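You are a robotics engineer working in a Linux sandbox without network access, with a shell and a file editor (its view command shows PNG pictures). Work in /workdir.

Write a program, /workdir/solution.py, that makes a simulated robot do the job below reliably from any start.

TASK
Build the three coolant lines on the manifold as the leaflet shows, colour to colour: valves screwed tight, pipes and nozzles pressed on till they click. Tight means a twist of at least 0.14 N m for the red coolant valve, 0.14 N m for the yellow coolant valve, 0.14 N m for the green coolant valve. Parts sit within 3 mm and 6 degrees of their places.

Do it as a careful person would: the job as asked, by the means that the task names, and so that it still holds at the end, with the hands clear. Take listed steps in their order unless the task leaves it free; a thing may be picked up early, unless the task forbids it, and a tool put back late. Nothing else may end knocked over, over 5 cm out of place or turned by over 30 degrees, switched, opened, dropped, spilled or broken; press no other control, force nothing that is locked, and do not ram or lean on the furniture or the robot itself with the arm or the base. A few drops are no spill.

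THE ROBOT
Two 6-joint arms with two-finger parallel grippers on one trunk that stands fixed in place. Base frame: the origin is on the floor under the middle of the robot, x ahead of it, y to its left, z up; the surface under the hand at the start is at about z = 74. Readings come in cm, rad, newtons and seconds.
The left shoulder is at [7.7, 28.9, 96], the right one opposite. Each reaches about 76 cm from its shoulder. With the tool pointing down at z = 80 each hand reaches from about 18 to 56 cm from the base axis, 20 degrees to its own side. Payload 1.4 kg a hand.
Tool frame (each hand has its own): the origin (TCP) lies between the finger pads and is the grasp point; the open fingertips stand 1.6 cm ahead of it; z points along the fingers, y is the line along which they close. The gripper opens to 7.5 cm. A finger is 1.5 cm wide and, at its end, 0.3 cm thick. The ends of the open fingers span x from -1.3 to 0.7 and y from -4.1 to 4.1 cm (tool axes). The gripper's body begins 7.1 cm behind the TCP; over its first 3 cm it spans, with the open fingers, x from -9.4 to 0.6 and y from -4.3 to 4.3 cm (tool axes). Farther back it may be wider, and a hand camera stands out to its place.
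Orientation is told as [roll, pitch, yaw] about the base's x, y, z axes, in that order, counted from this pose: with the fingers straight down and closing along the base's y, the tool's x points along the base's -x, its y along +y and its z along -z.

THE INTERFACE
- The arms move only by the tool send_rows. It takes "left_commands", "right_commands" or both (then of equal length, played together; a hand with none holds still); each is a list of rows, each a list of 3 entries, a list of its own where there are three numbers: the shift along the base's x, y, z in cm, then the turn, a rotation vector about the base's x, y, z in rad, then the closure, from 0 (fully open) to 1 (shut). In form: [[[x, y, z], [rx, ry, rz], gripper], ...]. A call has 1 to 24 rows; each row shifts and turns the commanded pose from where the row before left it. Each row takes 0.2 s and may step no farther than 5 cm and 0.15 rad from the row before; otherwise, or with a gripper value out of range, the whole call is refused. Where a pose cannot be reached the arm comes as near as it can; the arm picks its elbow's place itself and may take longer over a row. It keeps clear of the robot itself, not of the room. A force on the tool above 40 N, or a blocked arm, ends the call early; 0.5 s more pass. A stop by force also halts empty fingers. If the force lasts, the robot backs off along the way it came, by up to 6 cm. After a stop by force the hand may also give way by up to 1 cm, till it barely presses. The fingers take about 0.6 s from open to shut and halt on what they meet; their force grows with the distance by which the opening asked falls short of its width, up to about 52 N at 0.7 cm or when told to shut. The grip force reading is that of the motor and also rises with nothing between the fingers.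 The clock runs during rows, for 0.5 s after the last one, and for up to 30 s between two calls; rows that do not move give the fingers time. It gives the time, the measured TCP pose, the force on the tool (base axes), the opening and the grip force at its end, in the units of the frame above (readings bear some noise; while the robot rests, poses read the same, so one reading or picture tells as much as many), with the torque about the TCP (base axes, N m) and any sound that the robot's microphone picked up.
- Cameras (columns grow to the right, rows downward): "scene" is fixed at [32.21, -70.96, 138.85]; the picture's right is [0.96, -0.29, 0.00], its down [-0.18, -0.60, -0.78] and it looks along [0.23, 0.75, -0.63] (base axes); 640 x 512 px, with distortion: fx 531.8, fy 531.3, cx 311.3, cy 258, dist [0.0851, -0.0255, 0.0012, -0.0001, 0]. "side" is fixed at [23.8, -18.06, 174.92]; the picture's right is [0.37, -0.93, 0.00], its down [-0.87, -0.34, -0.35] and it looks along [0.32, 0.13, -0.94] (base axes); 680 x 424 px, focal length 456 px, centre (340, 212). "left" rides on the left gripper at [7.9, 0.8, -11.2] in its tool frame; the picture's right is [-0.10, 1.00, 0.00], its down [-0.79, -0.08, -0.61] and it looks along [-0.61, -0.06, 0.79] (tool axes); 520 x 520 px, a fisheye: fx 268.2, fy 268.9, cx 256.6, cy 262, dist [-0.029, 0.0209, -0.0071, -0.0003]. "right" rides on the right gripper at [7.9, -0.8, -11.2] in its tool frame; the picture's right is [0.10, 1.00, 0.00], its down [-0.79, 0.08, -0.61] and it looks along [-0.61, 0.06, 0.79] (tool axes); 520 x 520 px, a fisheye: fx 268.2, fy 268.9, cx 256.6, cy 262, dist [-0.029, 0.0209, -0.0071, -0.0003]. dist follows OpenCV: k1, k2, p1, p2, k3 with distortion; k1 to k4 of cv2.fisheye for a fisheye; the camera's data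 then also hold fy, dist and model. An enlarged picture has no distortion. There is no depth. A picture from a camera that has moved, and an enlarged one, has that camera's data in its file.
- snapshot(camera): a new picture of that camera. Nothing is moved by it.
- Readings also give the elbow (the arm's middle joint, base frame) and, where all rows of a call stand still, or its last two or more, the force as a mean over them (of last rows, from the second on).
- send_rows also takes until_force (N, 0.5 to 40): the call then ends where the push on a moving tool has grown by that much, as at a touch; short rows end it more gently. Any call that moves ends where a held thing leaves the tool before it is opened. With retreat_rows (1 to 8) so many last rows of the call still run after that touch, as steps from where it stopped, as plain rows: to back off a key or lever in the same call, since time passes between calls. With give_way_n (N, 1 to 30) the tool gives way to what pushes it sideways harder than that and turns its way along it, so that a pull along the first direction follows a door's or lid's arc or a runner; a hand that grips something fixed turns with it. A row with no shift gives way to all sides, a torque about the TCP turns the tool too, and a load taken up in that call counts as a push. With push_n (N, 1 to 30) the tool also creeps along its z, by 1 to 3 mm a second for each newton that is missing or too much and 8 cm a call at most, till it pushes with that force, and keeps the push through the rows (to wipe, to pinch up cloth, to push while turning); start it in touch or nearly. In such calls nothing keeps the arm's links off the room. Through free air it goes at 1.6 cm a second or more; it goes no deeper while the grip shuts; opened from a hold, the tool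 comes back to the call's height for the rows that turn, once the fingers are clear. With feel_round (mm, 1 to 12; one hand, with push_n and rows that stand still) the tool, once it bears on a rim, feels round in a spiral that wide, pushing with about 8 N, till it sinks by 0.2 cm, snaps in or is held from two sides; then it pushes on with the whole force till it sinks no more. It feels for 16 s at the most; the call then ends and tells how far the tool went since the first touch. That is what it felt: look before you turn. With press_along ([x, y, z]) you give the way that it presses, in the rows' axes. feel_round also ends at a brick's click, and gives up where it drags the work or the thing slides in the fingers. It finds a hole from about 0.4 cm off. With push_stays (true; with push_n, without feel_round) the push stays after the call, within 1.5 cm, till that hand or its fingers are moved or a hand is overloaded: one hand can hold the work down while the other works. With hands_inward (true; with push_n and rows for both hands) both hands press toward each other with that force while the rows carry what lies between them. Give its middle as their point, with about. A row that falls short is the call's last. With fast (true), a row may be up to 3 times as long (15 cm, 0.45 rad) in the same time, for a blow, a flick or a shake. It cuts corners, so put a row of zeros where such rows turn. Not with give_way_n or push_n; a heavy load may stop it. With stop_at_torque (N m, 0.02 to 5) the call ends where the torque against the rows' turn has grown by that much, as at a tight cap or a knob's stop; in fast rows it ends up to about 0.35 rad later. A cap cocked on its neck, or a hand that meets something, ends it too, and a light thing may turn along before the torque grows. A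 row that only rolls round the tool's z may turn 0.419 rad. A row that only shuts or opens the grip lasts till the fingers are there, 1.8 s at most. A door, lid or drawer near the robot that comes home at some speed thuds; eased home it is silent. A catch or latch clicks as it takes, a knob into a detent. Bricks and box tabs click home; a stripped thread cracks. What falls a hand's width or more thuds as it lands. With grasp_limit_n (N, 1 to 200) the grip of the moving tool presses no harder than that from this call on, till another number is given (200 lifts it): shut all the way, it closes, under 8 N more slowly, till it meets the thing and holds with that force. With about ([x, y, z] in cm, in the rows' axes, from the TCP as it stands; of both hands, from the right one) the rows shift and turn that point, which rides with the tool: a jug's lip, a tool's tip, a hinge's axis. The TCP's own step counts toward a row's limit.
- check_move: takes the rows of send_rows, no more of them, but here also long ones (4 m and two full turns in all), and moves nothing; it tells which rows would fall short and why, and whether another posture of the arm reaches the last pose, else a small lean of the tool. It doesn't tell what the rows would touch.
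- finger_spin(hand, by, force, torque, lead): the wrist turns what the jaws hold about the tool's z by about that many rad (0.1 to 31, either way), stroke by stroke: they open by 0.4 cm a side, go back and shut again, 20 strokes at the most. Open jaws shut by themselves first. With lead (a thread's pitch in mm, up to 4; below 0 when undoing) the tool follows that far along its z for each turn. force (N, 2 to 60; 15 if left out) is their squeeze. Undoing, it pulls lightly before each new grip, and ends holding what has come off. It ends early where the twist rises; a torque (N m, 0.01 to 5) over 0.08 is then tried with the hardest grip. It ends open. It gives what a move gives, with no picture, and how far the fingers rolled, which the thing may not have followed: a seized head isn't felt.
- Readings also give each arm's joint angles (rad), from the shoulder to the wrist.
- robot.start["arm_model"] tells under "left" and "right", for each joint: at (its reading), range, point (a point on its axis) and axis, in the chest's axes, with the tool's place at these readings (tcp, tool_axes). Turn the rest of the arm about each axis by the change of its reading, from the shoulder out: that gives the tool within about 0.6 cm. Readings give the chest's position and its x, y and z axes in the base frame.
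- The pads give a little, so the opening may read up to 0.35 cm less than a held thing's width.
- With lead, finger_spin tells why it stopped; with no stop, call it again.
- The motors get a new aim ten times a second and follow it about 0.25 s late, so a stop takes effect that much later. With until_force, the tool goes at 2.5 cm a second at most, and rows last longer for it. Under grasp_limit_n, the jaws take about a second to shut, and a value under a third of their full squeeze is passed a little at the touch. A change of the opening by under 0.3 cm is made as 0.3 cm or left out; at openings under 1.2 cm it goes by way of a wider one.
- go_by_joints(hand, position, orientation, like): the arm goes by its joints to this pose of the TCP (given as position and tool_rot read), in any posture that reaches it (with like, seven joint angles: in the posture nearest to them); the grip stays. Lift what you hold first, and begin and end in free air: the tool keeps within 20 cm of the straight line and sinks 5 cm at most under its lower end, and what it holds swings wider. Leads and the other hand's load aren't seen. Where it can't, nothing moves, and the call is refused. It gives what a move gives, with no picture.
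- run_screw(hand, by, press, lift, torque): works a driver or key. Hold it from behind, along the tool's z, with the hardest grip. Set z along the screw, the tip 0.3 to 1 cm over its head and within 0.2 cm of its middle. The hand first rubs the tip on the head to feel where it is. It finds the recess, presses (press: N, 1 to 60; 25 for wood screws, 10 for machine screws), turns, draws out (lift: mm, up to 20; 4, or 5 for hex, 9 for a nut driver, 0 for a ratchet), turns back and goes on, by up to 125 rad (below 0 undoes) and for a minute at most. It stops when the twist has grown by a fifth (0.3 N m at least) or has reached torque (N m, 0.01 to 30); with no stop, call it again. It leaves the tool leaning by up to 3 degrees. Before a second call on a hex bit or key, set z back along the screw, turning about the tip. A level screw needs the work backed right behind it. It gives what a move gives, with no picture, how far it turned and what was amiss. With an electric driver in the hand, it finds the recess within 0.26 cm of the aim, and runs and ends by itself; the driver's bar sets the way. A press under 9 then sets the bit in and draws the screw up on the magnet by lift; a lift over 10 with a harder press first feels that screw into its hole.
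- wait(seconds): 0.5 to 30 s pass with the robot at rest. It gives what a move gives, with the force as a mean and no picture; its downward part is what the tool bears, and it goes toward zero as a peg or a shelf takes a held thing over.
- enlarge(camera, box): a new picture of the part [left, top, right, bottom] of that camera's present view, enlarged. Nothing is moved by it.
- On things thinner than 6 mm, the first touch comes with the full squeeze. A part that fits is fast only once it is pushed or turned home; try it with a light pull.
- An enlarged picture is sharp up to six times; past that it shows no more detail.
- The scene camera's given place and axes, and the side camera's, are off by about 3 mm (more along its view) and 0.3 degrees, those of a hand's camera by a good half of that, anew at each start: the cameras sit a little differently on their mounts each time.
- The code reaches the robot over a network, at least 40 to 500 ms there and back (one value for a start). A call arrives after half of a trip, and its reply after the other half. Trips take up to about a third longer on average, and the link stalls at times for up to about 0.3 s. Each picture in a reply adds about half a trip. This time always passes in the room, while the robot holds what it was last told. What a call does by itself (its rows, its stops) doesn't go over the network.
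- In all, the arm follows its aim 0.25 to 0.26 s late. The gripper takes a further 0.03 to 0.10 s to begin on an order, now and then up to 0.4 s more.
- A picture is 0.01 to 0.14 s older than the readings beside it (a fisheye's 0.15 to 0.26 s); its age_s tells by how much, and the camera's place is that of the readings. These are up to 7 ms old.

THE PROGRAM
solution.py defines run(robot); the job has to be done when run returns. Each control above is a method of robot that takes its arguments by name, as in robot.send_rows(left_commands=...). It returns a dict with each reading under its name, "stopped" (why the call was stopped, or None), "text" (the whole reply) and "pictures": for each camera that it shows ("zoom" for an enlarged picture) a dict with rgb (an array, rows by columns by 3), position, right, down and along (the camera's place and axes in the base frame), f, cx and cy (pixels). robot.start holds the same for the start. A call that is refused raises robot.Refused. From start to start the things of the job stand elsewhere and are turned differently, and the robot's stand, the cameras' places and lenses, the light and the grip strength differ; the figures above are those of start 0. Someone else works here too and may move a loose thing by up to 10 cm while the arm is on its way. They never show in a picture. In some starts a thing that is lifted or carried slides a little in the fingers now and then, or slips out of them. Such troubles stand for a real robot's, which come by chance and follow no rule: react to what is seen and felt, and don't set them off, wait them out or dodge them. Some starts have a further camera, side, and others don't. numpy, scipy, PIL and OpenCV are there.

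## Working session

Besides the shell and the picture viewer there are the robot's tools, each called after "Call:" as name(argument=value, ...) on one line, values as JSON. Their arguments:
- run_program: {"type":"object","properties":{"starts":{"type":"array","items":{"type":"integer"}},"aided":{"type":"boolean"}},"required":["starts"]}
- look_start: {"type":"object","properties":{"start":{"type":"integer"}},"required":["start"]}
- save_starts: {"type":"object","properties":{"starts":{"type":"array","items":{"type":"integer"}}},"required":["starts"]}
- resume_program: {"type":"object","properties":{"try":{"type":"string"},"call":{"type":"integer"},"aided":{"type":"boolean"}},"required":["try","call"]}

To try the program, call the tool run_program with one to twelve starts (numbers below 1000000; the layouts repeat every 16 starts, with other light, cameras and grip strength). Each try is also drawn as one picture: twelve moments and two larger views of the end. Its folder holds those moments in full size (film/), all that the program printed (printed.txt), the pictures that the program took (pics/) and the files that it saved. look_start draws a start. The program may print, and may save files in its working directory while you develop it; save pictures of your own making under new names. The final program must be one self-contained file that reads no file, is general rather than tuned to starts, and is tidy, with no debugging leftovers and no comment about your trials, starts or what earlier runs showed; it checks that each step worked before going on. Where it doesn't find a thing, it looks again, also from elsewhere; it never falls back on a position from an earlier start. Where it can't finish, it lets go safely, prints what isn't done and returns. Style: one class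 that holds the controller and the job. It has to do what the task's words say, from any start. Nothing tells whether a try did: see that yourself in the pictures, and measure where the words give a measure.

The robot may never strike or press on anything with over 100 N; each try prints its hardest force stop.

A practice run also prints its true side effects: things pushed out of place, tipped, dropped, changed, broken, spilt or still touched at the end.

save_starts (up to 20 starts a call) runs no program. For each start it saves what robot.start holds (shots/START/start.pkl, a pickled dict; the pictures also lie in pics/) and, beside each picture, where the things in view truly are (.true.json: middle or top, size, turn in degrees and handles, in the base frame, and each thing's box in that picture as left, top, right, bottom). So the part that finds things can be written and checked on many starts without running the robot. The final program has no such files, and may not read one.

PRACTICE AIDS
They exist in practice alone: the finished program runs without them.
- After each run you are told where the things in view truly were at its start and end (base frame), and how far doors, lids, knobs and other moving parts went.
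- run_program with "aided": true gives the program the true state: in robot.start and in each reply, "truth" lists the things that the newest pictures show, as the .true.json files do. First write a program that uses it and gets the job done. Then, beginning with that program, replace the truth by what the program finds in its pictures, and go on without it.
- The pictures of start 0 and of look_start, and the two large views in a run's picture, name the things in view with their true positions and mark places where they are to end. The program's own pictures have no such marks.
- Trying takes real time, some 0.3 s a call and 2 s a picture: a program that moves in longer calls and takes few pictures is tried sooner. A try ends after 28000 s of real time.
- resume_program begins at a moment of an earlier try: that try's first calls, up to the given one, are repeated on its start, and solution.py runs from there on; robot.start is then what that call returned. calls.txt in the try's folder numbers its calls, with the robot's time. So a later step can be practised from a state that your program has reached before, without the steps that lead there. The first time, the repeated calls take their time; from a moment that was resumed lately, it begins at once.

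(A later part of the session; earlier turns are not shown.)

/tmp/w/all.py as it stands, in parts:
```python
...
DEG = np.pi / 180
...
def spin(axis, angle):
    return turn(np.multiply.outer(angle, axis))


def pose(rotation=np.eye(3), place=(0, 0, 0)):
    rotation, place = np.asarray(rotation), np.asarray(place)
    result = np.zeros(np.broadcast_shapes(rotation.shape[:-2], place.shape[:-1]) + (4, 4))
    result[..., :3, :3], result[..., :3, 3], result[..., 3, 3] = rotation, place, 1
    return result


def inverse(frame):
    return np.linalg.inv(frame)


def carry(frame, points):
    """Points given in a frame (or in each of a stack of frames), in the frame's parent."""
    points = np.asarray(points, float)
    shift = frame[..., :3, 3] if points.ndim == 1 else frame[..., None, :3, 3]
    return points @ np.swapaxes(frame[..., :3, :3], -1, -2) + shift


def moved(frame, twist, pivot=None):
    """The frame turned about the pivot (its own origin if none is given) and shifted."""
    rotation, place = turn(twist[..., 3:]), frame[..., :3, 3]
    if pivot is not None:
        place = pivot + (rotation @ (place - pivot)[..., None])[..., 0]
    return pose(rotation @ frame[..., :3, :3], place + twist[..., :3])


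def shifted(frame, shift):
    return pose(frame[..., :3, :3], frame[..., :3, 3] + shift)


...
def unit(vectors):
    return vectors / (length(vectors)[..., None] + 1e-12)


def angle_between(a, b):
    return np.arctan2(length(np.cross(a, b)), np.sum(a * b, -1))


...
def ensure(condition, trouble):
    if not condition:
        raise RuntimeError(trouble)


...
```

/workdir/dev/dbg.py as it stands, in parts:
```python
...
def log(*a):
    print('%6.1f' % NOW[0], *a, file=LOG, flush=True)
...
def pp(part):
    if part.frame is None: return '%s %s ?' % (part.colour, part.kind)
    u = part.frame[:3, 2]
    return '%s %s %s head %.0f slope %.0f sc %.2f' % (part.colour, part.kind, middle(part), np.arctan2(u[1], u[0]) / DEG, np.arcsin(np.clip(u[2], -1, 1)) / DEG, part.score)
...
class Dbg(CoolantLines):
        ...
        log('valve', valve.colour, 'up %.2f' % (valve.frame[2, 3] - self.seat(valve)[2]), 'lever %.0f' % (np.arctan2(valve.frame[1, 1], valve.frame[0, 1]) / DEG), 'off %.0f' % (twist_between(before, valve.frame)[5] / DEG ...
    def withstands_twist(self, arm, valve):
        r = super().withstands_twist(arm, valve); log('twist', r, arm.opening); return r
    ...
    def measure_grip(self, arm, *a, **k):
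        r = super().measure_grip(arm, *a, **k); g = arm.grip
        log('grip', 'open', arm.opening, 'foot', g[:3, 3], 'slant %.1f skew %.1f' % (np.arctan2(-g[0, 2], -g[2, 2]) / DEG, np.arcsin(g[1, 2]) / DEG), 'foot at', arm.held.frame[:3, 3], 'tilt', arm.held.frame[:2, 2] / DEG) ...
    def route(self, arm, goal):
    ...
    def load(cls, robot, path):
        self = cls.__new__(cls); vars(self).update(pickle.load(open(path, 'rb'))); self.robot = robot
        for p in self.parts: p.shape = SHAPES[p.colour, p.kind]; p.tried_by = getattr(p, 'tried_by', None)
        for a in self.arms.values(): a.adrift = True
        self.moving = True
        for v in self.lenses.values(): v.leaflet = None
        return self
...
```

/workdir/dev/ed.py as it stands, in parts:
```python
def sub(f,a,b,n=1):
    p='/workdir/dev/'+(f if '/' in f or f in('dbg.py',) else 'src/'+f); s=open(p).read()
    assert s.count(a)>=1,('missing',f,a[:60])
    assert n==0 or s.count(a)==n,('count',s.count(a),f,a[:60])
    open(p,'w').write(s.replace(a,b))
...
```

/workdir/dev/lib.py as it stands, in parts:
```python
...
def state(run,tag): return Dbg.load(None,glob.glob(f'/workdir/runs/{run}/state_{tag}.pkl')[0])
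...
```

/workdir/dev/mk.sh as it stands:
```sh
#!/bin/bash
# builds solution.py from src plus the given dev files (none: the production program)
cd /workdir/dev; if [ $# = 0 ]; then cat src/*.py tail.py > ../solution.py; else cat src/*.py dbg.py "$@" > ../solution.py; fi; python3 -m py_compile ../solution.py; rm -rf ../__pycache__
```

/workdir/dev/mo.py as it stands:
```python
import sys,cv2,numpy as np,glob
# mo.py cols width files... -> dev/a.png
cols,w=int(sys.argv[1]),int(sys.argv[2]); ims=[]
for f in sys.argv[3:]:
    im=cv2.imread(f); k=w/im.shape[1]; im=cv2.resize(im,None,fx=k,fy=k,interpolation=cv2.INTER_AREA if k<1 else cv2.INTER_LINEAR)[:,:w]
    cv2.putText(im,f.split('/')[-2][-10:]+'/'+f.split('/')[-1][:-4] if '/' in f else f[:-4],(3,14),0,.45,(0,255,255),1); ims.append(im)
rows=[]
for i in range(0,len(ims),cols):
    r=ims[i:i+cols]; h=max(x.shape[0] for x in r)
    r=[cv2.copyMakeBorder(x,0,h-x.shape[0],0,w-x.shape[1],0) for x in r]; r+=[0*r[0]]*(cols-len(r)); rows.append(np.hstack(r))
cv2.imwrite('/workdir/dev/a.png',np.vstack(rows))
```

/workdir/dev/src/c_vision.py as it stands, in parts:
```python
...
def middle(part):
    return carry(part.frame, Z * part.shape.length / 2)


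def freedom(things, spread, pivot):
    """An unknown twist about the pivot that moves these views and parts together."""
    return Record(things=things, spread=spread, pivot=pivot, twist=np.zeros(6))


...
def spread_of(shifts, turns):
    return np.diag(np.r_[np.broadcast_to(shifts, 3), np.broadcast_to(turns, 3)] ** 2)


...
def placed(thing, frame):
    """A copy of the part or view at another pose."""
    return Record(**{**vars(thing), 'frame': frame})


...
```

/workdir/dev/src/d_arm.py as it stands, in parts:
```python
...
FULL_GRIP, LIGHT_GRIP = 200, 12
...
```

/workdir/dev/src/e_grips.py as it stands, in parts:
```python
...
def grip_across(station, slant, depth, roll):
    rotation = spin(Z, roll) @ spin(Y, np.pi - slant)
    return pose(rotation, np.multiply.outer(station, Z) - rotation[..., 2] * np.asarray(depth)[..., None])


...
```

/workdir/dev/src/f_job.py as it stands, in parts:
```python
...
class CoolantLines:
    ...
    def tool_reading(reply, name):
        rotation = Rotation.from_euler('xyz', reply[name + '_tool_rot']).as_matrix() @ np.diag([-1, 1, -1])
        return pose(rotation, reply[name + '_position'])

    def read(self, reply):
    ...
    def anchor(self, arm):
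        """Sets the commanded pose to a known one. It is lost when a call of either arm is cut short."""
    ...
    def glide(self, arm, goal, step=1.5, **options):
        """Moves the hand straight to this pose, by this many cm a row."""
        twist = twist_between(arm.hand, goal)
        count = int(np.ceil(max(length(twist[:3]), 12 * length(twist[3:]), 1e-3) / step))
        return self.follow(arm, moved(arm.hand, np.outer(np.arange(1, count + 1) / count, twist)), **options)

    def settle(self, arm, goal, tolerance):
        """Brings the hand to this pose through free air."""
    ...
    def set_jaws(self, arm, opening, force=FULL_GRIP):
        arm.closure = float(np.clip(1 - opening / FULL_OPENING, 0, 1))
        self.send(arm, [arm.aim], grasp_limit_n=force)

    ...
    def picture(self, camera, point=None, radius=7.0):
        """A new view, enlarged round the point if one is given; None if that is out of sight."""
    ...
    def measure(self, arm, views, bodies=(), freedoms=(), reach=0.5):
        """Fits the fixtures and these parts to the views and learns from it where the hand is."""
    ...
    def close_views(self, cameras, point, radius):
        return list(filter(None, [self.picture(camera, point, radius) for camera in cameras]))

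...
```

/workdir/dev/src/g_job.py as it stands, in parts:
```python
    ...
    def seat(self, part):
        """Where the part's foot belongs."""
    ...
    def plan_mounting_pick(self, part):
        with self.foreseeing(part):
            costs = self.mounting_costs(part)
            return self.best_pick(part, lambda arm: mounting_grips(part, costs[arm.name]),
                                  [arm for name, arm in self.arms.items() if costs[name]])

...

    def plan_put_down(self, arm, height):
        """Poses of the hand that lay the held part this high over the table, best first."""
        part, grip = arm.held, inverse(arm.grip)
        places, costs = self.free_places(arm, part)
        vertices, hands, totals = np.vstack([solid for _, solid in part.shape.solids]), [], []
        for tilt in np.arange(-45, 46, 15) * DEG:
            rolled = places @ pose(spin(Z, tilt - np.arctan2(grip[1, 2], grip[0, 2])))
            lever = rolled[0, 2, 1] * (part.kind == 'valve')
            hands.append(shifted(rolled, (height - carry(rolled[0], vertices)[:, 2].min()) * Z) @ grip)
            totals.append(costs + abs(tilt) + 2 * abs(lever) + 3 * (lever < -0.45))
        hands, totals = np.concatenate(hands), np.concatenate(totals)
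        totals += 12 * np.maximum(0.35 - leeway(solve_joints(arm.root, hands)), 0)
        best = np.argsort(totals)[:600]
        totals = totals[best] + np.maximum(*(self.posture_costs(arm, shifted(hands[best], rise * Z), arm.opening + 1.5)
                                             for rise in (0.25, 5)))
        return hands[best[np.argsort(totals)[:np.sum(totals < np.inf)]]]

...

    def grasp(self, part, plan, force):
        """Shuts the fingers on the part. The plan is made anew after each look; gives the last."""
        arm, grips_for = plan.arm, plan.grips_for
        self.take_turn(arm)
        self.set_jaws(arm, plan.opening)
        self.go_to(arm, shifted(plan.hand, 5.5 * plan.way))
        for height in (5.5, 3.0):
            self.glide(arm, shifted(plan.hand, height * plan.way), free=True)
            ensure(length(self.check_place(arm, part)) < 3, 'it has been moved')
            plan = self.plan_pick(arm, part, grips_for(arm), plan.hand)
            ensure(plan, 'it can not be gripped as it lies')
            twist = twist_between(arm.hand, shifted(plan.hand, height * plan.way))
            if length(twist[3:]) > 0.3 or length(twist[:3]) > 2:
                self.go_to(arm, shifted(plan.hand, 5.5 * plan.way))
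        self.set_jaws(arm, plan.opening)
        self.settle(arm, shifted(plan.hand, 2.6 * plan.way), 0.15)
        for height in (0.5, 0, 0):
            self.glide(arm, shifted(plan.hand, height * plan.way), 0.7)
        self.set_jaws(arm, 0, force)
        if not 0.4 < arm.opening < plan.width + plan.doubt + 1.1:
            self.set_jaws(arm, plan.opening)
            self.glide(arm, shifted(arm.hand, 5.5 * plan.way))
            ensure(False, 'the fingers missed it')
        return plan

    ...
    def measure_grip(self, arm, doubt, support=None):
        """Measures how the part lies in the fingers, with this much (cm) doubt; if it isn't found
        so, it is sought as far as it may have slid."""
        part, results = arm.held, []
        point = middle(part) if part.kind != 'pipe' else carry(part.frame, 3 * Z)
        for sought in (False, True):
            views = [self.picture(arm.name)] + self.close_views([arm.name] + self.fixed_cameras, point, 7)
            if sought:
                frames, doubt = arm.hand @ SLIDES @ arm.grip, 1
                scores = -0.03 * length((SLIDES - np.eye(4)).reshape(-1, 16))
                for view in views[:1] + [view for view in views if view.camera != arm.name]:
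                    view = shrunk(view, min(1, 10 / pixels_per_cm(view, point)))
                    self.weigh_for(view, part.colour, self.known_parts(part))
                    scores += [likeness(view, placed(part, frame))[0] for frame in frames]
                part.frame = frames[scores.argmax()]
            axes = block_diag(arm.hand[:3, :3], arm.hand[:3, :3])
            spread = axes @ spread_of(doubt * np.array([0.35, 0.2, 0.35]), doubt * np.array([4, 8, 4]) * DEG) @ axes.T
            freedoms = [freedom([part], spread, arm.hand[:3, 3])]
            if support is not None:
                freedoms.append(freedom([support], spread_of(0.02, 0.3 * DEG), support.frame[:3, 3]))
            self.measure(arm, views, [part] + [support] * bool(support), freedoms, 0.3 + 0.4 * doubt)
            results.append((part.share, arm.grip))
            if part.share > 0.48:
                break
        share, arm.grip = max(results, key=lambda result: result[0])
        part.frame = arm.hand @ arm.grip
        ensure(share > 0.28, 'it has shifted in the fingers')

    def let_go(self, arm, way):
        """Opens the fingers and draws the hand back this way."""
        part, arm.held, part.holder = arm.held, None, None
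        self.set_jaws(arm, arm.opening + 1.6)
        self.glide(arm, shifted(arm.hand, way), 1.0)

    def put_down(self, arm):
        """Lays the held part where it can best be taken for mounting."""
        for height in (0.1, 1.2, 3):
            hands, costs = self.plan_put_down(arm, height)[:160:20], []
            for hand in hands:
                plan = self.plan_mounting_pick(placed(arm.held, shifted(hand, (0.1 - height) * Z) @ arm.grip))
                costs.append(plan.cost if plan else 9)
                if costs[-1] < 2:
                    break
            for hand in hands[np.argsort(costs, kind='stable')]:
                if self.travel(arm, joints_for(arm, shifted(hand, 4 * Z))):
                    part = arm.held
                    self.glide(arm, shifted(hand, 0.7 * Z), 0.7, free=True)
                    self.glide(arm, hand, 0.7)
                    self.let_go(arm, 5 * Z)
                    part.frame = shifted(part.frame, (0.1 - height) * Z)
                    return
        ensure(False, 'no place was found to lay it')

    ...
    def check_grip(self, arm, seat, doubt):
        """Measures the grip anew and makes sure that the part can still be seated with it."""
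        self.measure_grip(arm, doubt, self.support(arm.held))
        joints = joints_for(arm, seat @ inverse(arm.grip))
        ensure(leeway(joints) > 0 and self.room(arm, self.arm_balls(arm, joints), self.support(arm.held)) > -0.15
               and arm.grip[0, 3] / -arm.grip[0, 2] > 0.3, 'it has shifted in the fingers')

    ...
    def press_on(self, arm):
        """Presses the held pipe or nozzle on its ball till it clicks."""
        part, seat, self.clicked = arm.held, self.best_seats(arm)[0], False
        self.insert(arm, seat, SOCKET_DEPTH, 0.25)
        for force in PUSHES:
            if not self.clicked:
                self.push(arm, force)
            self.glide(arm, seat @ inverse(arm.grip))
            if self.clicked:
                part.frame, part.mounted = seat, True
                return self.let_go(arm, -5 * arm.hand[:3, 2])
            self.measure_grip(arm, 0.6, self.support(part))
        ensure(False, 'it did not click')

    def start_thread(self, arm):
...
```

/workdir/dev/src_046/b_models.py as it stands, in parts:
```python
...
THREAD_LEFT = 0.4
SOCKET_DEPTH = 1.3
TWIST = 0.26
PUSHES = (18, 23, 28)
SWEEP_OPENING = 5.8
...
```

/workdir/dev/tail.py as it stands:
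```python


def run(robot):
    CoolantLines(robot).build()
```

```bash
cd /workdir; awk '/SAVED 0[1-9] /,/SAVED 10/' runs/049_start205/log.txt | cut -c1-260 | grep -v "recognise" | tail -42; awk '/^def lying/,0' dev/src/c_vision.py; ls runs/049_start205 | grep "^v02[6-9]"
```

```text
 195.3 settle 4 [ 0.02  0.05 -0.05  0.02 -0.22 -0.07]
 199.2 shut 2.27
 201.7 measure right ['right', 'right', 'side', 'scene'] True fix 422.0 0.91 own 0.86 hand [-0.02 -0.01 -0.08 -0.19 -0.09 -0.07] [('red', 'nozzle', np.float64(188.0), np.float64(0.88))]
 201.7 grip open 2.27 foot [0.06 0.03 0.32] slant 140.3 skew -1.0 foot at [6.69 8.56 4.96] tilt [27.1  48.16]
 201.7 picked 2.27
 213.5 PUT red nozzle [-15.22 -12.08   0.91] head 45 slope -14 sc 0.85
 214.6 SAVED 09 at call 182
 214.6 STEP 9 handy_pick yellow valve [27.66 29.32  1.5 ] head 86 slope -1 sc 0.84 cpu 55
 214.6 RAKE yellow valve [27.66 29.32  1.5 ] head 86 slope -1 sc 0.84
 214.6 rake plan left cost -13.2 stroke 5.00 way [-0.87 -0.5 ] tip [1.63 2.66 1.78] lean 61 [-4. 85. 36. -1. 12. 52.]
 225.8 shut 0.0
 234.5 measure left ['left', 'side', 'scene'] True fix 0.0 0.0 own 0.68 hand [ 0.12 -0.16  0.3  -0.12 -0.16 -0.12] [('yellow', 'valve', np.float64(93.0), np.float64(0.71))]
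 234.5 check_place [ 0.1   0.18 -0.05] yellow valve [27.76 29.5   1.46] head 85 slope 0 sc 0.76
 237.9 settle 2 [-0.14 -0.07 -0.1   0.18  0.56  0.11]
 246.6 measure left ['left', 'side', 'scene'] False fix 0.0 0.0 own 0.49 hand [-0.03 -0.04 -0.21 -0.03  0.42 -0.07] [('yellow', 'valve', np.float64(66.0), np.float64(0.45))]
 246.6 check_place [ 0.65 -1.08  0.16] yellow valve [25.82 26.92  1.62] head 117 slope -4 sc 0.83
 246.6 raked yellow valve [25.82 26.92  1.62] head 117 slope -4 sc 0.83
 246.6 DRAG yellow valve [25.82 26.92  1.62] head 117 slope -4 sc 0.83 left cost 3.9 open 5.5 w 3.7 foot [-2.71 -2.23  3.57] slant -46 lean 52 q [-6. 79. 41.  9. 10. 12.]
 258.1 measure left ['left', 'side', 'scene'] True fix 0.0 0.0 own 0.72 hand [-0.04 -0.09  0.04 -0.03  0.05  0.18] [('yellow', 'valve', np.float64(157.0), np.float64(0.73))]
 258.1 check_place [ 0.06 -0.01 -0.09] yellow valve [25.88 26.91  1.53] head 116 slope -5 sc 0.78
 258.1 replan left cost 4.9 open 6.0 w 4.2 foot [-2.05 -2.16  2.92] slant -47 lean 53 q [-7. 82. 36.  9.  9. 10.]
 262.2 measure left ['left', 'side', 'scene'] True fix 0.0 0.0 own 0.84 hand [ 0.01 -0.01  0.04  0.01 -0.05  0.  ] [('yellow', 'valve', np.float64(128.0), np.float64(0.82))]
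 262.2 check_place [-0.08 -0.02 -0.03] yellow valve [25.8  26.89  1.5 ] head 116 slope -5 sc 0.78
 262.2 replan left cost 4.9 open 6.1 w 4.3 foot [-2.24 -2.17  2.93] slant -50 lean 53 q [-8. 80. 40.  7.  6. 12.]
 269.7 settle 6 [ 0.24 -0.07  0.39 -0.12 -0.89  0.03]
 276.6 shut 1.54
 283.2 measure left ['left', 'side', 'scene'] False fix 0.0 0.0 own 0.08 hand [-0.04 -0.11  0.02 -0.19 -0.03 -0.06] [('yellow', 'valve', np.float64(11.0), np.float64(0.08))]
 283.2 check_place [ 1.54 -0.05  0.01] yellow valve [25.93 28.25  1.51] head 175 slope 0 sc 0.73
 283.2 dragged yellow valve [25.93 28.25  1.51] head 175 slope 0 sc 0.73
 283.2 PICK yellow valve [25.93 28.25  1.51] head 175 slope 0 sc 0.73 left cost 3.4 open 5.0 w 3.2 foot [-3.18  0.44  4.49] slant -40 lean 50 q [-9. 78. 41. 11. -2. -3.]
 294.9 measure left ['left', 'side', 'scene'] True fix 0.0 0.0 own 0.69 hand [ 0.03  0.01  0.    0.02 -0.01 -0.  ] [('yellow', 'valve', np.float64(86.0), np.float64(0.69))]
 294.9 check_place [-0.14 -0.05  0.01] yellow valve [25.79 28.2   1.53] head 174 slope 0 sc 0.78
 294.9 replan left cost 3.3 open 5.0 w 3.2 foot [-3.18  0.44  4.49] slant -40 lean 50 q [-9. 78. 41. 11. -2. -3.]
 298.6 measure left ['left', 'side', 'scene'] True fix 0.0 0.0 own 0.65 hand [ 0.01  0.    0.01  0.02  0.01 -0.  ] [('yellow', 'valve', np.float64(83.0), np.float64(0.65))]
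 298.6 check_place [ 0.19 -0.03 -0.01] yellow valve [25.99 28.18  1.52] head 174 slope 1 sc 0.69
 298.6 replan left cost 3.5 open 4.1 w 2.3 foot [-3.18 -0.    4.84] slant -40 lean 49 q [-8. 78. 40. 13. -2. -3.]
 302.8 settle 2 [-0.08 -0.09  0.08  0.25 -0.36 -0.12]
 306.8 shut 1.44
 309.2 measure left ['left', 'left', 'side', 'scene'] False fix 0.0 0.0 own 0.15 hand [0. 0. 0. 0. 0. 0.] [('yellow', 'valve', np.float64(23.0), np.float64(0.1))]
 309.2 measure left ['left', 'left', 'side', 'scene'] False fix 0.0 0.0 own 0.18 hand [ 0. -0.  0. -0.  0.  0.] [('yellow', 'valve', np.float64(35.0), np.float64(0.17))]
 309.2 TROUBLE yellow valve RuntimeError('it has shifted in the fingers')
 325.6 SAVED 10 at call 286
def lying(part, heading, slope=0.0, roll=0.0):
    """The attitude of a part whose top points to the heading; a valve's lever is then level."""
    return spin(Z, heading) @ spin(Y, np.pi / 2 - slope - part.shape.slope) @ spin(Z, roll)


def centred(part, rotation, place):
    return pose(rotation, place - rotation[..., 2] * part.shape.length / 2)


def attitudes(part):
    """The ways in which the part can rest, each with the height of its middle."""
    valve, half = part.kind == 'valve', part.shape.length / 2
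    ways = [(lying(part, heading, slope, roll), part.shape.height + half * abs(slope) * 0.7)
            for heading in np.arange(0, 360, 10 if half > 3 else 15) * DEG
            for slope in (0, 16 * DEG, -16 * DEG) for roll in ((0, np.pi) if valve else (0,))]
    for heading in np.arange(0, 360, 45 if valve else 360) * DEG:
        ways.append((spin(Z, heading), half + (0 if part.kind == 'nozzle' else 0.65)))
    if part.kind == 'nozzle':
        ways.append((spin(X, np.pi), half))
    return ways


def weigh(view, colour, unknown):
    """Marks where the view can't tell of this colour, and leaves with it the evidence for the
    colour and for dark paint: from -1 (not there) to 1 (there)."""
    view.unknown = unknown | view.hidden
    view.evidence = [np.float32((2 * layer - 1) * (view.unknown == 0))
                     for layer in (paint_map(view.image, colour), dark_map(view.image))]


def stencils(view, part):
    """Weights for the evidence maps that add up to 1 if the picture shows just this part."""
    layer = draw_part(view, part.shape, part.frame)[0]
    own = np.uint8([False] + [paint == 'own' for paint, _ in part.shape.solids])[layer]
    whole, width, pipe = np.uint8(layer > 0), 0.3 * pixels_per_cm(view, middle(part)), part.kind == 'pipe'
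    layers = [(2.0 * own - grown(own, width)) * (2 if pipe else 1),
              whole - own - 0.5 * pipe * (grown(whole, width) - whole)]
    total = sum(np.abs(layer).sum() for layer in layers) + 1e-9
    return [np.float32(layer / total) for layer in layers]


def likeness(view, part):
    """How like the part the view is, from -1 to 1, and the share of the part that it can tell of."""
    weights, axis = stencils(view, part), carry(part.frame, np.outer(part.shape.heights, Z))
    inside = in_sight(view, project(view, axis), 0 * view.hidden).mean()
    return inside * np.array([sum(np.sum(a * b) for a, b in zip(weights, view.evidence)),
                              sum(np.abs(a[view.unknown == 0]).sum() for a in weights)])


def find_lever(views, valve):
    """Turns the valve about its axis so that its lever covers the most black in the views."""
    turns = np.arange(-180, 180, 10) * DEG
    frames = valve.frame @ pose(spin(Z, turns))
    scores = -0.05 * turns ** 2 - 9 * (frames[:, 2, 1] < -0.55)
    lever = np.array([False] + [paint == 'black' for paint, _ in valve.shape.solids])
    for view in views:
        view = shrunk(view, min(1, 14 / pixels_per_cm(view, middle(valve))))
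        brightness = view.image.max(-1)
        black = np.clip((0.52 - brightness / np.median(brightness)) * 6 + 0.5, 0, 1)
        evidence = (2 * black * (1 - paint_map(view.image, valve.colour)) - 1) * (view.hidden == 0)
        evidence /= pixels_per_cm(view, middle(valve)) ** 2
        scores += [evidence[lever[draw_part(view, valve.shape, frame)[0]]].sum() for frame in frames]
    valve.frame = frames[scores.argmax()]


def placed(thing, frame):
    """A copy of the part or view at another pose."""
    return Record(**{**vars(thing), 'frame': frame})


def stains(view, least):
    """The middle pixels of the weighed colour's patches of at least this many cm2, largest first."""
    _, _, stats, centres = cv2.connectedComponentsWithStats(np.uint8(view.evidence[0] > 0))
    found = []
    for area, centre in zip(stats[1:, 4], centres[1:]):
        point = at_height(view, centre, 1.5) if area > 5 else None
        if point is not None and box_distance(point * [1, 1, 0] - 2.5 * Z, *TABLE) < -0.5:
            found.append((area / pixels_per_cm(view, point) ** 2, centre))
    return [centre for area, centre in sorted(found, key=lambda stain: -stain[0]) if least < area < 35]


def likely_poses(view, part, pixel, count=4):
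    """The best few resting poses of the part whose colour covers about this pixel."""
    factor = min(1, 8 / pixels_per_cm(view, at_height(view, pixel, 1.2)))
    small = shrunk(view, factor)
    pixel, slack, results = (pixel + 0.5) * factor - 0.5, 20, []
    evidence = [np.pad(cv2.resize(layer, None, fx=factor, fy=factor, interpolation=cv2.INTER_AREA), slack)
                for layer in view.evidence]
    for rotation, height in attitudes(part):
        anchor = rotation[:, 2] * (0.7 - part.shape.length / 2) * (part.kind == 'pipe')
        start = at_height(small, pixel, height + anchor[2])
        weights = stencils(small, placed(part, centred(part, rotation, start - anchor)))
        x, y, w, h = cv2.boundingRect(np.uint8((weights[0] != 0) | (weights[1] != 0)))
        if not w:
            continue
        scores = sum(cv2.matchTemplate(layer[y:y + h + 2 * slack, x:x + w + 2 * slack],
                                       weight[y:y + h, x:x + w], cv2.TM_CCORR)
                     for layer, weight in zip(evidence, weights))
        _, score, _, spot = cv2.minMaxLoc(scores)
        place = at_height(small, pixel + spot - slack, height + anchor[2]) - anchor
        results.append((score, centred(part, rotation, place)))
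    chosen = []
    for score, frame in sorted(results, key=lambda result: -result[0]):
        if score > 0.25 and len(chosen) < count and all(
                angle_between(frame[:3, 2], other[:3, 2]) > 25 * DEG for other in chosen):
            chosen.append(frame)
    return chosen


def fitted(views, part, frame, others):
    """A copy of the part, fitted to the views from this resting pose, with a score up to 1."""
    trial, views = placed(part, frame), [placed(view, view.frame) for view in views]
    spread = spread_of([0.5, 0.5, 0.25], [0.03, 0.03, 0.4] if abs(frame[2, 2]) > 0.9 else 0.15)
    slack = [freedom([view], spread_of(0.15, 1e-4), middle(trial)) for view in views[1:]]
    adjust(views, [trial], [freedom([trial], spread, middle(trial))] + slack, others, 0.45)
    if part.kind == 'valve':
        find_lever(views, trial)
        adjust(views, [trial], [freedom([trial], spread, middle(trial))] + slack, others, 0.3)
    scores, shares = np.transpose([likeness(view, trial) for view in views])
    trial.score = (0.5 * np.max(scores / np.maximum(shares, 0.8)) + 0.3 * scores.sum() / max(shares.sum(), 0.8)
                   + 0.2 * trial.share)
    return trial
v0262_050_left_m.jpg
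v0262_051_side_m.jpg
v0262_052_scene_m.jpg
v0283_053_left_m.jpg
v0283_054_side_m.jpg
v0283_055_scene_m.jpg
v0283_056_left_yellow.jpg
v0283_057_side_yellow.jpg
v0283_058_scene_yellow.jpg
v0294_059_left_m.jpg
v0294_060_side_m.jpg
v0294_061_scene_m.jpg
v0298_062_left_m.jpg
v0298_063_side_m.jpg
v0298_064_scene_m.jpg
```

```bash
cd /workdir; python3 dev/mo.py 4 480 runs/049_start205/v0298* runs/049_start205/v0309* | tail -1; cat > dev/t25.py <<'EOF'
exec(open('/workdir/dev/lib.py').read())
job = state('049_start205', '10'); arm = job.arms['left']
print(arm.grip, arm.opening, np.rint(arm.joints/DEG))
for h in (0.1, 1.2, 3):
    t = time.time(); print(h, len(job.plan_put_down(arm, h)), time.time() - t)
EOF
python3 dev/t25.py
```

```text
[[ 0.89  0.18  0.42 -3.36]
 [ 0.2  -0.98  0.01 -0.4 ]
 [ 0.42  0.08 -0.91  6.56]
 [ 0.    0.    0.    1.  ]] 1.44 [ 60.   4. 100.  71.  -1.  -1.]
0.1 0 0.39685678482055664
1.2 0 0.24756121635437012
3 0 0.26764345169067383
```

View /workdir/dev/a.png

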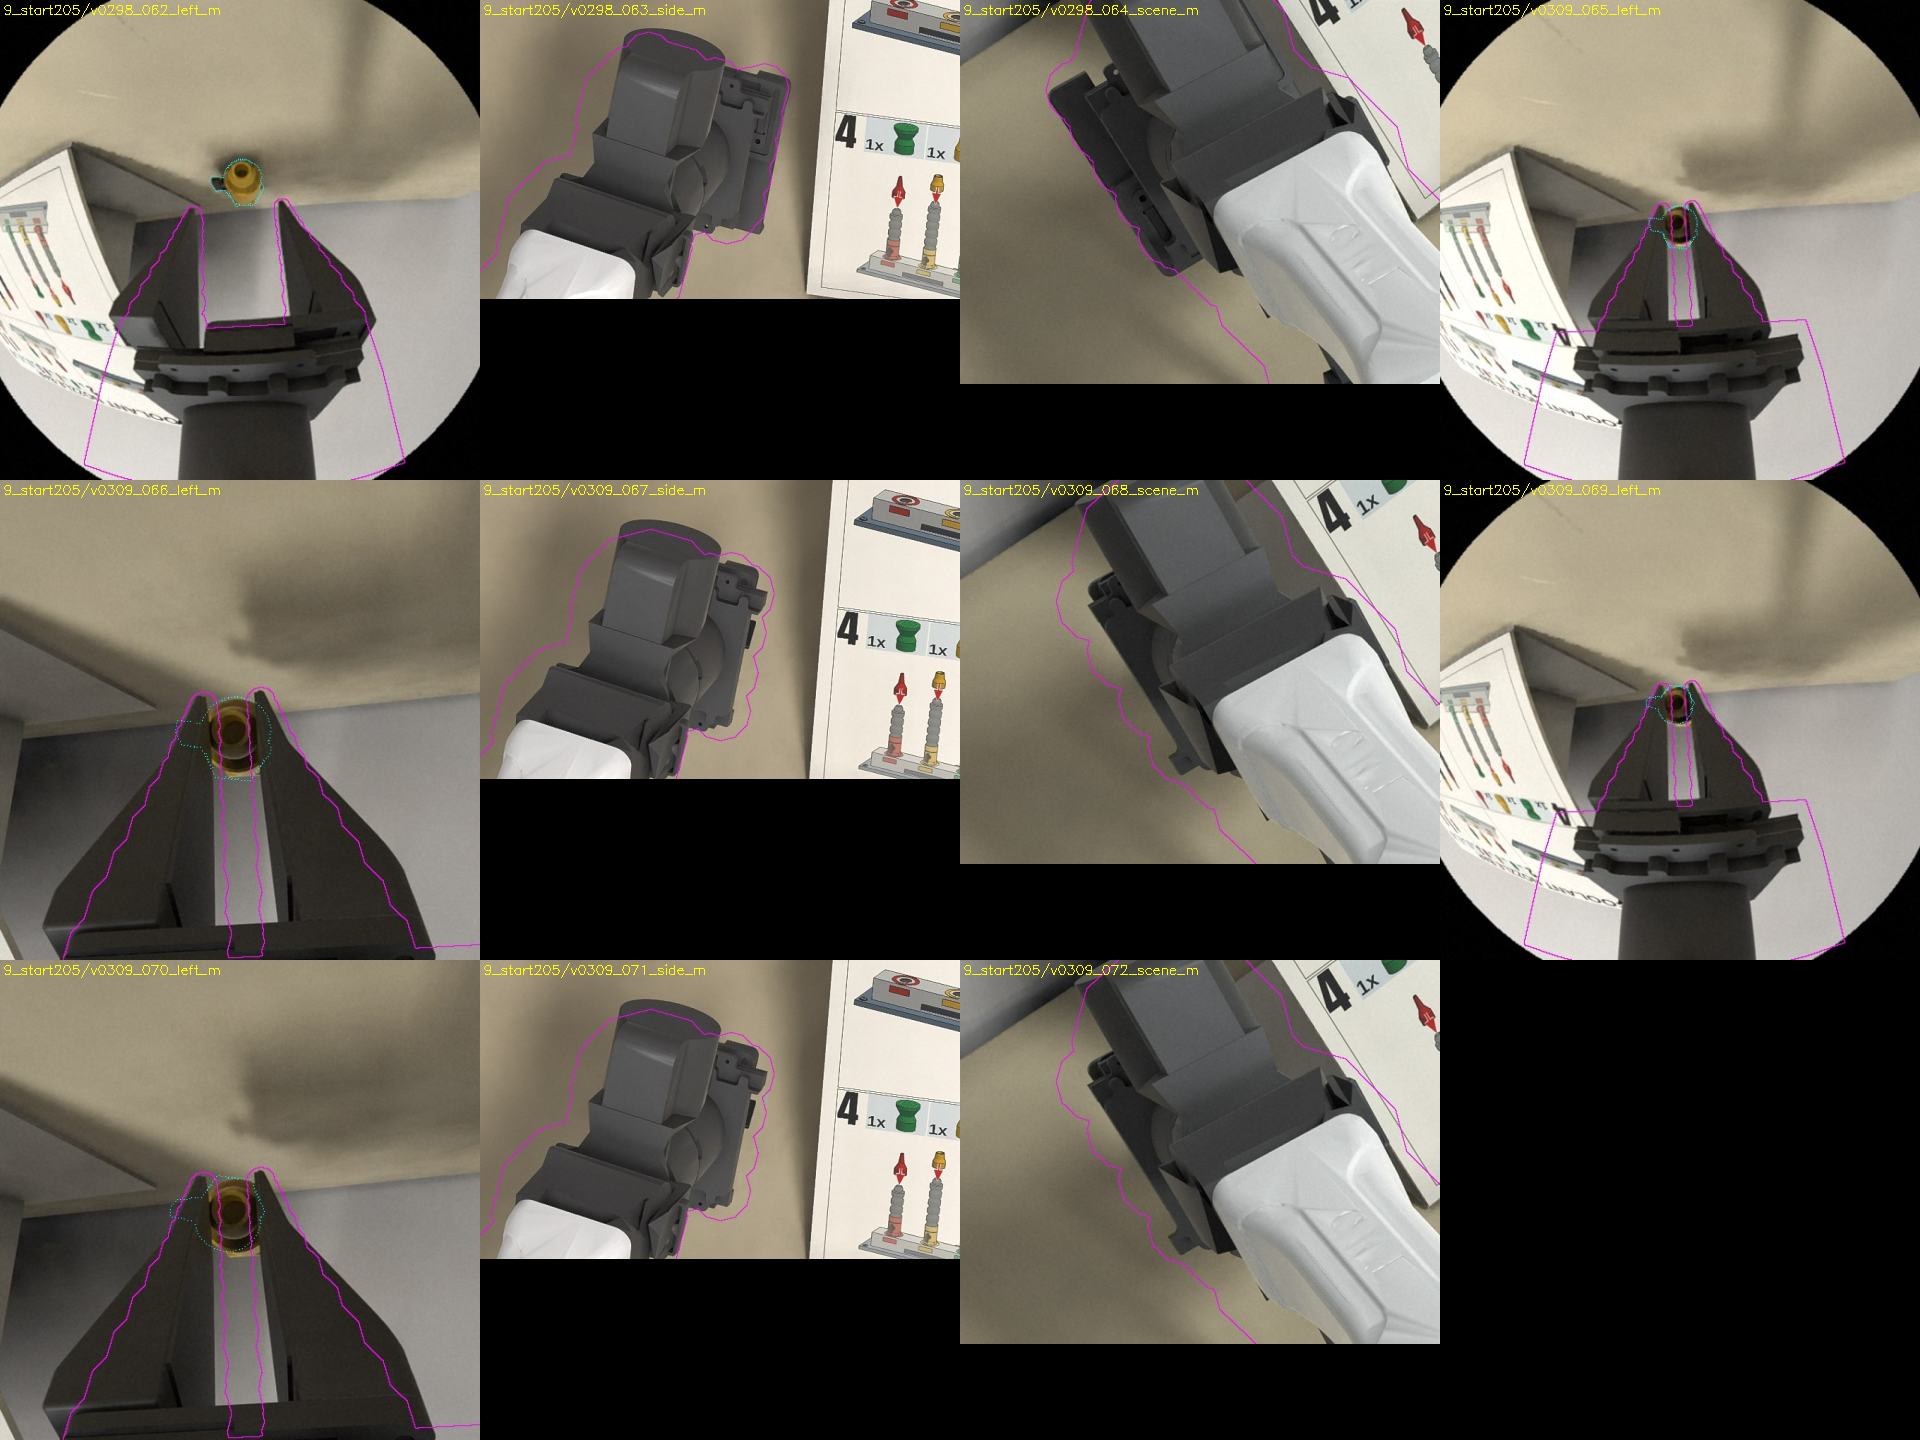

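```bash
cd /workdir; cp -r dev/src dev/src_049; cat dev/ed.py; cat > /tmp/e1.py <<'EOF'
exec(open('/workdir/dev/ed.py').read())
f = 'g_job.py'
sub(f, '''    def plan_put_down(self, arm, height):
        """Poses of the hand that lay the held part this high over the table, best first."""
''', '''    def plan_put_down(self, arm, height, steepening):
        """Poses of the hand that lay the held part this high over the table, best first. The hand
        is turned by this share of the way from laying the part flat to pointing straight down."""
''')
sub(f, '''            rolled = places @ pose(spin(Z, tilt - np.arctan2(grip[1, 2], grip[0, 2])))
            lever = rolled[0, 2, 1] * (part.kind == 'valve')
            hands.append(shifted(rolled, (height - carry(rolled[0], vertices)[:, 2].min()) * Z) @ grip)
''', '''            rolled = places @ pose(spin(Z, tilt - np.arctan2(grip[1, 2], grip[0, 2])))
            way, down = grip[:3, 2], -rolled[0, 2, :3]
            twist = np.r_[0, 0, 0, steepening * angle_between(way, down) * unit(np.cross(way, down))]
            rolled = rolled @ moved(np.eye(4), twist, part.shape.length / 2 * Z)
            lever = rolled[0, 2, 1] * (part.kind == 'valve')
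            hands.append(shifted(rolled, (height - carry(rolled[0], vertices)[:, 2].min()) * Z) @ grip)
''')
sub(f, '''        for height in (0.1, 1.2, 3):
            hands, costs = self.plan_put_down(arm, height)[:160:20], []
''', '''        for height, steepening in ((0.1, 0), (1.2, 0), (0.3, 0.25), (1.2, 0.5), (1.2, 1), (3, 1)):
            hands, costs = self.plan_put_down(arm, height, steepening)[:160:20], []
''')
sub(f, '''                    part.frame = shifted(part.frame, (0.1 - height) * Z)
                    return
''', '''                    part.frame = None if steepening else shifted(part.frame, (0.1 - height) * Z)
                    return
''')
sub(f, '''        self.set_jaws(arm, plan.opening)
        self.settle(arm, shifted(plan.hand, 2.6 * plan.way), 0.15)
        for height in (0.5, 0, 0):
            self.glide(arm, shifted(plan.hand, height * plan.way), 0.7)
        self.set_jaws(arm, 0, force)
        if not''', '''        self.set_jaws(arm, plan.opening)
        self.close_in(arm, plan.hand, plan.way, force)
        if not''')
sub(f, '''    def grasp(self, part, plan, force):''', '''    def close_in(self, arm, hand, way, force):
        """Brings the open hand to this pose, from this side, and shuts it."""
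        self.settle(arm, shifted(hand, 2.6 * way), 0.15)
        for height in (0.5, 0, 0):
            self.glide(arm, shifted(hand, height * way), 0.7)
        self.set_jaws(arm, 0, force)

    def grasp(self, part, plan, force):''')
sub(f, '''        so, it is sought as far as it may have slid."""
        part, results = arm.held, []
''', '''        so, it is sought as far as it may have slid. Tells whether it was seen well enough."""
        part, results = arm.held, [(0.28, False, arm.grip)]
''')
sub(f, '''            results.append((part.share, arm.grip))
''', '''            results.append((part.share, True, arm.grip))
''')
sub(f, '''        share, arm.grip = max(results, key=lambda result: result[0])
        part.frame = arm.hand @ arm.grip
        ensure(share > 0.28, 'it has shifted in the fingers')
''', '''        _, seen, arm.grip = max(results, key=lambda result: result[0])
        part.frame = arm.hand @ arm.grip
        return seen
''')
sub(f, '''        self.measure_grip(arm, doubt, self.support(arm.held))
        joints''', '''        ensure(self.measure_grip(arm, doubt, self.support(arm.held)), 'it is not seen in the fingers')
        joints''')
sub(f, '''                return self.let_go(arm, -5 * arm.hand[:3, 2])
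            self.measure_grip(arm, 0.6, self.support(part))
        ensure(False, 'it did not click')
''', '''                return self.leave_upright(arm)
            self.check_grip(arm, seat, 0.6)
        ensure(False, 'it did not click')

    def look_at_lean(self, arm, part, ball):
        """Measures how the pressed part stands on its ball. Tells whether it is upright."""
        support, upright = self.support(part), part.frame
        views = [self.picture(arm.name)] + self.close_views([arm.name] + self.fixed_cameras, middle(part), 8)
        self.measure(arm, views, [part, support],
                     [freedom([part], spread_of(0.03, [5 * DEG, 5 * DEG, 1e-4]), ball),
                      freedom([support], spread_of(0.02, 0.3 * DEG), support.frame[:3, 3])], 0.7)
        if part.share < 0.3:
            part.frame = upright
        return angle_between(part.frame[:3, 2], Z) < min(3 * DEG, 0.28 / part.shape.length)

    def leave_upright(self, arm):
        """Lets go of the pressed part and looks at it. As long as it leans, it is gripped again
        and swivelled on its ball."""
        part, hand, opening = arm.held, arm.hand, arm.opening + 1.6
        ball = self.seat(part) + BALL_CENTRE * Z
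        self.let_go(arm, -5 * hand[:3, 2])
        for tries in range(5):
            if self.look_at_lean(arm, part, ball):
                return
            ensure(tries < 4, 'it leans on its ball')
            self.close_in(arm, hand, -hand[:3, 2], FULL_GRIP)
            axis, across = part.frame[:3, 2], arm.hand[:3, 1]
            hand = moved(arm.hand, np.r_[0, 0, 0, np.cross(axis - across * (axis @ across), Z)], ball)
            for _ in range(2):
                self.glide(arm, hand, 0.4)
            part.frame = pose(place=self.seat(part))
            self.set_jaws(arm, opening)
            self.glide(arm, shifted(arm.hand, -5 * hand[:3, 2]), 1.0)
''')
sub('b_models.py', "SOCKET_DEPTH = 1.3\n", "SOCKET_DEPTH = 1.3\nBALL_CENTRE = 0.65\n")
EOF
python3 /tmp/e1.py; cat > dev/t25.py <<'EOF'
exec(open('/workdir/dev/lib.py').read())
job = state('049_start205', '10'); arm = job.arms['left']
for grip in (arm.grip, inverse(grip_across(4.95, 140 * DEG, 1.05, 0) @ pose(spin(Z, np.pi))), inverse(grip_across(4.95, 180 * DEG, 1.05, 0)), inverse(grip_across(1.0, 0 * DEG, 0.5, 0))):
  arm.grip = grip; print(arm.grip[:3, 3], np.arctan2(-grip[0, 2], -grip[2, 2]) / DEG)
  for h, s in ((0.1, 0), (1.2, 0), (0.3, 0.25), (1.2, 0.5), (1.2, 1), (3, 1)):
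    t = time.time(); H = job.plan_put_down(arm, h, s); print(h, s, len(H), round(time.time() - t, 2), *([H[0][:3, 3], 'lean %.0f' % (np.arccos(-H[0][2, 2]) / DEG), pp(placed(arm.held, H[0] @ arm.grip))] if len(H) else []))
EOF
python3 dev/t25.py
```

```text
def sub(f,a,b,n=1):
    p='/workdir/dev/'+(f if '/' in f or f in('dbg.py',) else 'src/'+f); s=open(p).read()
    assert s.count(a)>=1,('missing',f,a[:60])
    assert n==0 or s.count(a)==n,('count',s.count(a),f,a[:60])
    open(p,'w').write(s.replace(a,b))
def between(f,a,b,new):
    p='/workdir/dev/src/'+f; s=open(p).read(); i=s.index(a); j=s.index(b,i+1) if b else len(s)
    open(p,'w').write(s[:i]+new+s[j:])
[-3.36 -0.4   6.56] -25.009570048834135
0.1 0 0 0.32
1.2 0 0 0.32
0.3 0.25 328 0.32 [-23.65  -3.     2.91] lean 49 yellow valve [-27.    -6.     1.96] head 45 slope 16 sc 0.69
1.2 0.5 328 0.31 [-24.01  -3.28   5.36] lean 33 yellow valve [-27.    -6.     3.18] head 46 slope 33 sc 0.69
1.2 1 407 0.3 [-21.23   2.2    7.99] lean 0 yellow valve [-21.     0.     3.97] head 105 slope 65 sc 0.69
3 1 414 0.31 [-21.8    8.07   9.79] lean 0 yellow valve [-21.     6.     5.77] head 120 slope 65 sc 0.69
[-3.18 -0.   -2.74] -140.0
0.1 0 0 0.33
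1.2 0 92 0.32 [-14.05  30.95   3.07] lean 50 yellow valve [-15.   30.    2.4] head 45 slope 0 sc 0.69
0.3 0.25 309 0.27 [-18.    22.54   2.1 ] lean 38 yellow valve [-18.    24.     1.73] head -90 slope -12 sc 0.69
1.2 0.5 436 0.22 [-18.    25.5    2.96] lean 25 yellow valve [-18.    27.     2.92] head -90 slope -25 sc 0.69
1.2 1 369 0.21 [-24.36   1.33   3.07] lean 0 yellow valve [-24.     0.     3.67] head 105 slope -50 sc 0.69
3 1 373 0.21 [-24.36   1.33   4.87] lean 0 yellow valve [-24.     0.     5.47] head 105 slope -50 sc 0.69
[ 0.   0.  -3.9] -180.0
0.1 0 0 0.18
1.2 0 0 0.19
0.3 0.25 0 0.22
1.2 0.5 323 0.22 [-17.8   23.25   2.76] lean 45 yellow valve [-18.    24.     3.53] head -75 slope -45 sc 0.69
1.2 1 392 0.21 [-18.   24.    2.9] lean nan yellow valve [-18.  24.   4.] head -75 slope -90 sc 0.69
3 1 391 0.21 [-18.   24.    4.7] lean nan yellow valve [-18.   24.    5.8] head -75 slope -90 sc 0.69
[0.  0.  1.5] 7.016709298534876e-15
0.1 0 0 0.16
1.2 0 0 0.16
0.3 0.25 0 0.23
1.2 0.5 274 0.22 [-27.8   -9.46   2.65] lean 45 yellow valve [-27.    -9.     3.57] head 30 slope 45 sc 0.69
1.2 1 392 0.23 [-18.   24.    2.7] lean nan yellow valve [-18.  24.   4.] head -75 slope 90 sc 0.69
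3 1 391 0.23 [-18.   24.    4.5] lean nan yellow valve [-18.   24.    5.8] head -75 slope 90 sc 0.69/workdir/dev/t25.py:6: RuntimeWarning: invalid value encountered in arccos
  t = time.time(); H = job.plan_put_down(arm, h, s); print(h, s, len(H), round(time.time() - t, 2), *([H[0][:3, 3], 'lean %.0f' % (np.arccos(-H[0][2, 2]) / DEG), pp(placed(arm.held, H[0] @ arm.grip))] if len(H) else []))
```

```bash
cd /workdir; python3 - <<'EOF'
exec(open('/workdir/dev/ed.py').read())
sub('dbg.py', "    def withstands_twist(", """    def look_at_lean(self, arm, part, ball):
        r = super().look_at_lean(arm, part, ball); log('LEAN', part.colour, part.kind, r, part.frame[:2, 2] / DEG, 'share %.2f' % part.share, 'support', self.support(part).frame[:2, 2] / DEG); return r
    def withstands_twist(""")
sub('dbg.py', "log('grip', 'open',", "log('grip', r, 'open',")
EOF
cat > dev/x38.py <<'EOF'
class V(Dbg):
    def look_at_lean(self, arm, part, ball):
        r = super().look_at_lean(arm, part, ball)
        name = {'pipe': {'red': 'short', 'green': 'medium', 'yellow': 'long'}[part.colour], 'nozzle': part.colour}[part.kind]
        t = [t for t in self.robot.snapshot(camera='side').get('truth', []) if t['name'].startswith(name) and t['name'].endswith(part.kind)]
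        print(part.colour, part.kind, r, part.frame[:2, 2] / DEG, 'share %.2f' % part.share, [(x['centre'], x['tilt']) for x in t])
        return r
@guarded
def run(robot):
    job = V.load(robot, '/workdir/runs/049_start204/state_19.pkl')
    arm, p = job.arms['left'], job.part('green', 'nozzle')
    arm.closure = 1.0
    for a in job.arms.values(): a.command = job.tool_reading(robot.start, a.name)
    job.read(robot.start); job.anchor(arm)
    p.frame = pose(place=job.seat(p)); p.mounted = True; arm.held = p; p.holder = 'left'; arm.grip = inverse(arm.hand) @ p.frame
    job.leave_upright(arm)
    for p, tilts in ((p, [(6, 0), (-5, 5)]), (job.part('red', 'nozzle'), [(0, 7), (-6, -3)]), (job.part('yellow', 'pipe'), [(3, 0), (-2, 3)])):
        for tilt in tilts:
            print('tilt', tilt)
            plan = job.plan_mounting_pick(p); arm = plan.arm
            plan = job.grasp(p, plan, FULL_GRIP)
            ball = job.seat(p) + BALL_CENTRE * Z
            goal = moved(arm.hand, np.r_[0, 0, 0, tilt, 0] * DEG, ball)
            job.glide(arm, goal, 0.4); job.glide(arm, goal, 0.4)
            p.frame = pose(place=job.seat(p)); arm.held = p; p.holder = arm.name; arm.grip = inverse(arm.hand) @ p.frame
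            try: job.leave_upright(arm)
            except RuntimeError as e: print(e)
EOF
dev/mk.sh x38.py
```

```text
(no output)
```

Call:
resume_program(try="049_start204", call=1386, aided=true)

```text
start 204: the program ran to its end; ended at 2572 s after 301 calls; force stops 0; side effects: none; picture: runs/053_start204/film.png
truly, at the start (base frame, cm): red coolant valve middle [47.3, 15.4, 75.5], turned -23.0 degrees; short jointed pipe middle [38.2, -35.5, 75.2], turned 160.0 degrees; red needle nozzle middle [58.9, 36.0, 74.9], turned -19.0 degrees; yellow coolant valve middle [76.2, 13.9, 75.2], turned 80.0 degrees; long jointed pipe middle [52.5, -27.4, 81.1], turned -90.0 degrees; yellow wide nozzle middle [40.0, 29.0, 75.1], turned 119.0 degrees; green coolant valve middle [62.4, 2.2, 75.2], turned 132.0 degrees; medium jointed pipe middle [52.5, -34.0, 80.1], turned -90.0 degrees; green shower nozzle middle [59.1, -15.4, 75.4], turned 14.0 degrees
truly, at the end (base frame, cm): red coolant valve middle [49.6, 0.0, 79.9], turned -90.0 degrees; short jointed pipe middle [50.0, 0.0, 85.8], turned 140.0 degrees; red needle nozzle middle [50.0, 0.0, 91.4], turned -169.0 degrees; yellow coolant valve middle [50.1, -7.2, 79.9], turned 158.0 degrees; long jointed pipe middle [50.0, -7.5, 87.8], turned -149.0 degrees; yellow wide nozzle middle [40.0, 29.0, 75.1], turned 119.0 degrees; green coolant valve middle [49.9, -14.7, 79.9], turned -162.0 degrees; medium jointed pipe middle [50.0, -15.0, 86.8], turned -126.0 degrees; green shower nozzle middle [50.0, -15.1, 92.9], turned 150.0 degrees; leaflet middle [80.3, -15.1, 87.3], turned -87.0 degrees
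green nozzle False [ 5.95 -1.67] share 0.75 [([50.2, -15.1, 92.9], 7)]
green nozzle True [0.48 0.52] share 0.73 [([50.0, -15.0, 92.9], 1)]
tilt (6, 0)
green nozzle False [ 0.99 -3.62] share 0.70 [([50.0, -15.1, 92.9], 4)]
green nozzle False [0.94 3.44] share 0.72 [([50.0, -14.9, 92.9], 4)]
green nozzle False [0.92 3.32] share 0.73 [([50.0, -14.9, 92.9], 4)]
green nozzle False [1.2 4.5] share 0.73 [([50.0, -14.9, 92.9], 5)]
green nozzle False [1.02 5.04] share 0.71 [([50.0, -14.9, 92.8], 5)]
it leans on its ball
tilt (-5, 5)
green nozzle False [4.91 7.82] share 0.64 [([50.1, -14.8, 92.9], 10)]
green nozzle True [-0.58 -1.3 ] share 0.64 [([50.0, -15.1, 92.9], 1)]
tilt (0, 7)
red nozzle False [ 5.63 -0.62] share 0.93 [([50.2, 0.0, 91.4], 6)]
red nozzle True [-0.07 -0.22] share 0.93 [([50.0, 0.0, 91.4], 0)]
tilt (-6, -3)
red nozzle False [-3.22  5.56] share 0.93 [([49.9, 0.2, 91.4], 6)]
red nozzle True [-0.03 -0.12] share 0.93 [([50.0, 0.0, 91.4], 0)]
tilt (3, 0)
^^^^^^^^^^^^^^^^^^^^^^^^^^^
  File "solution.py", line 117, in ensure
    raise RuntimeError(trouble)
RuntimeError: it is no longer where it was seen
```

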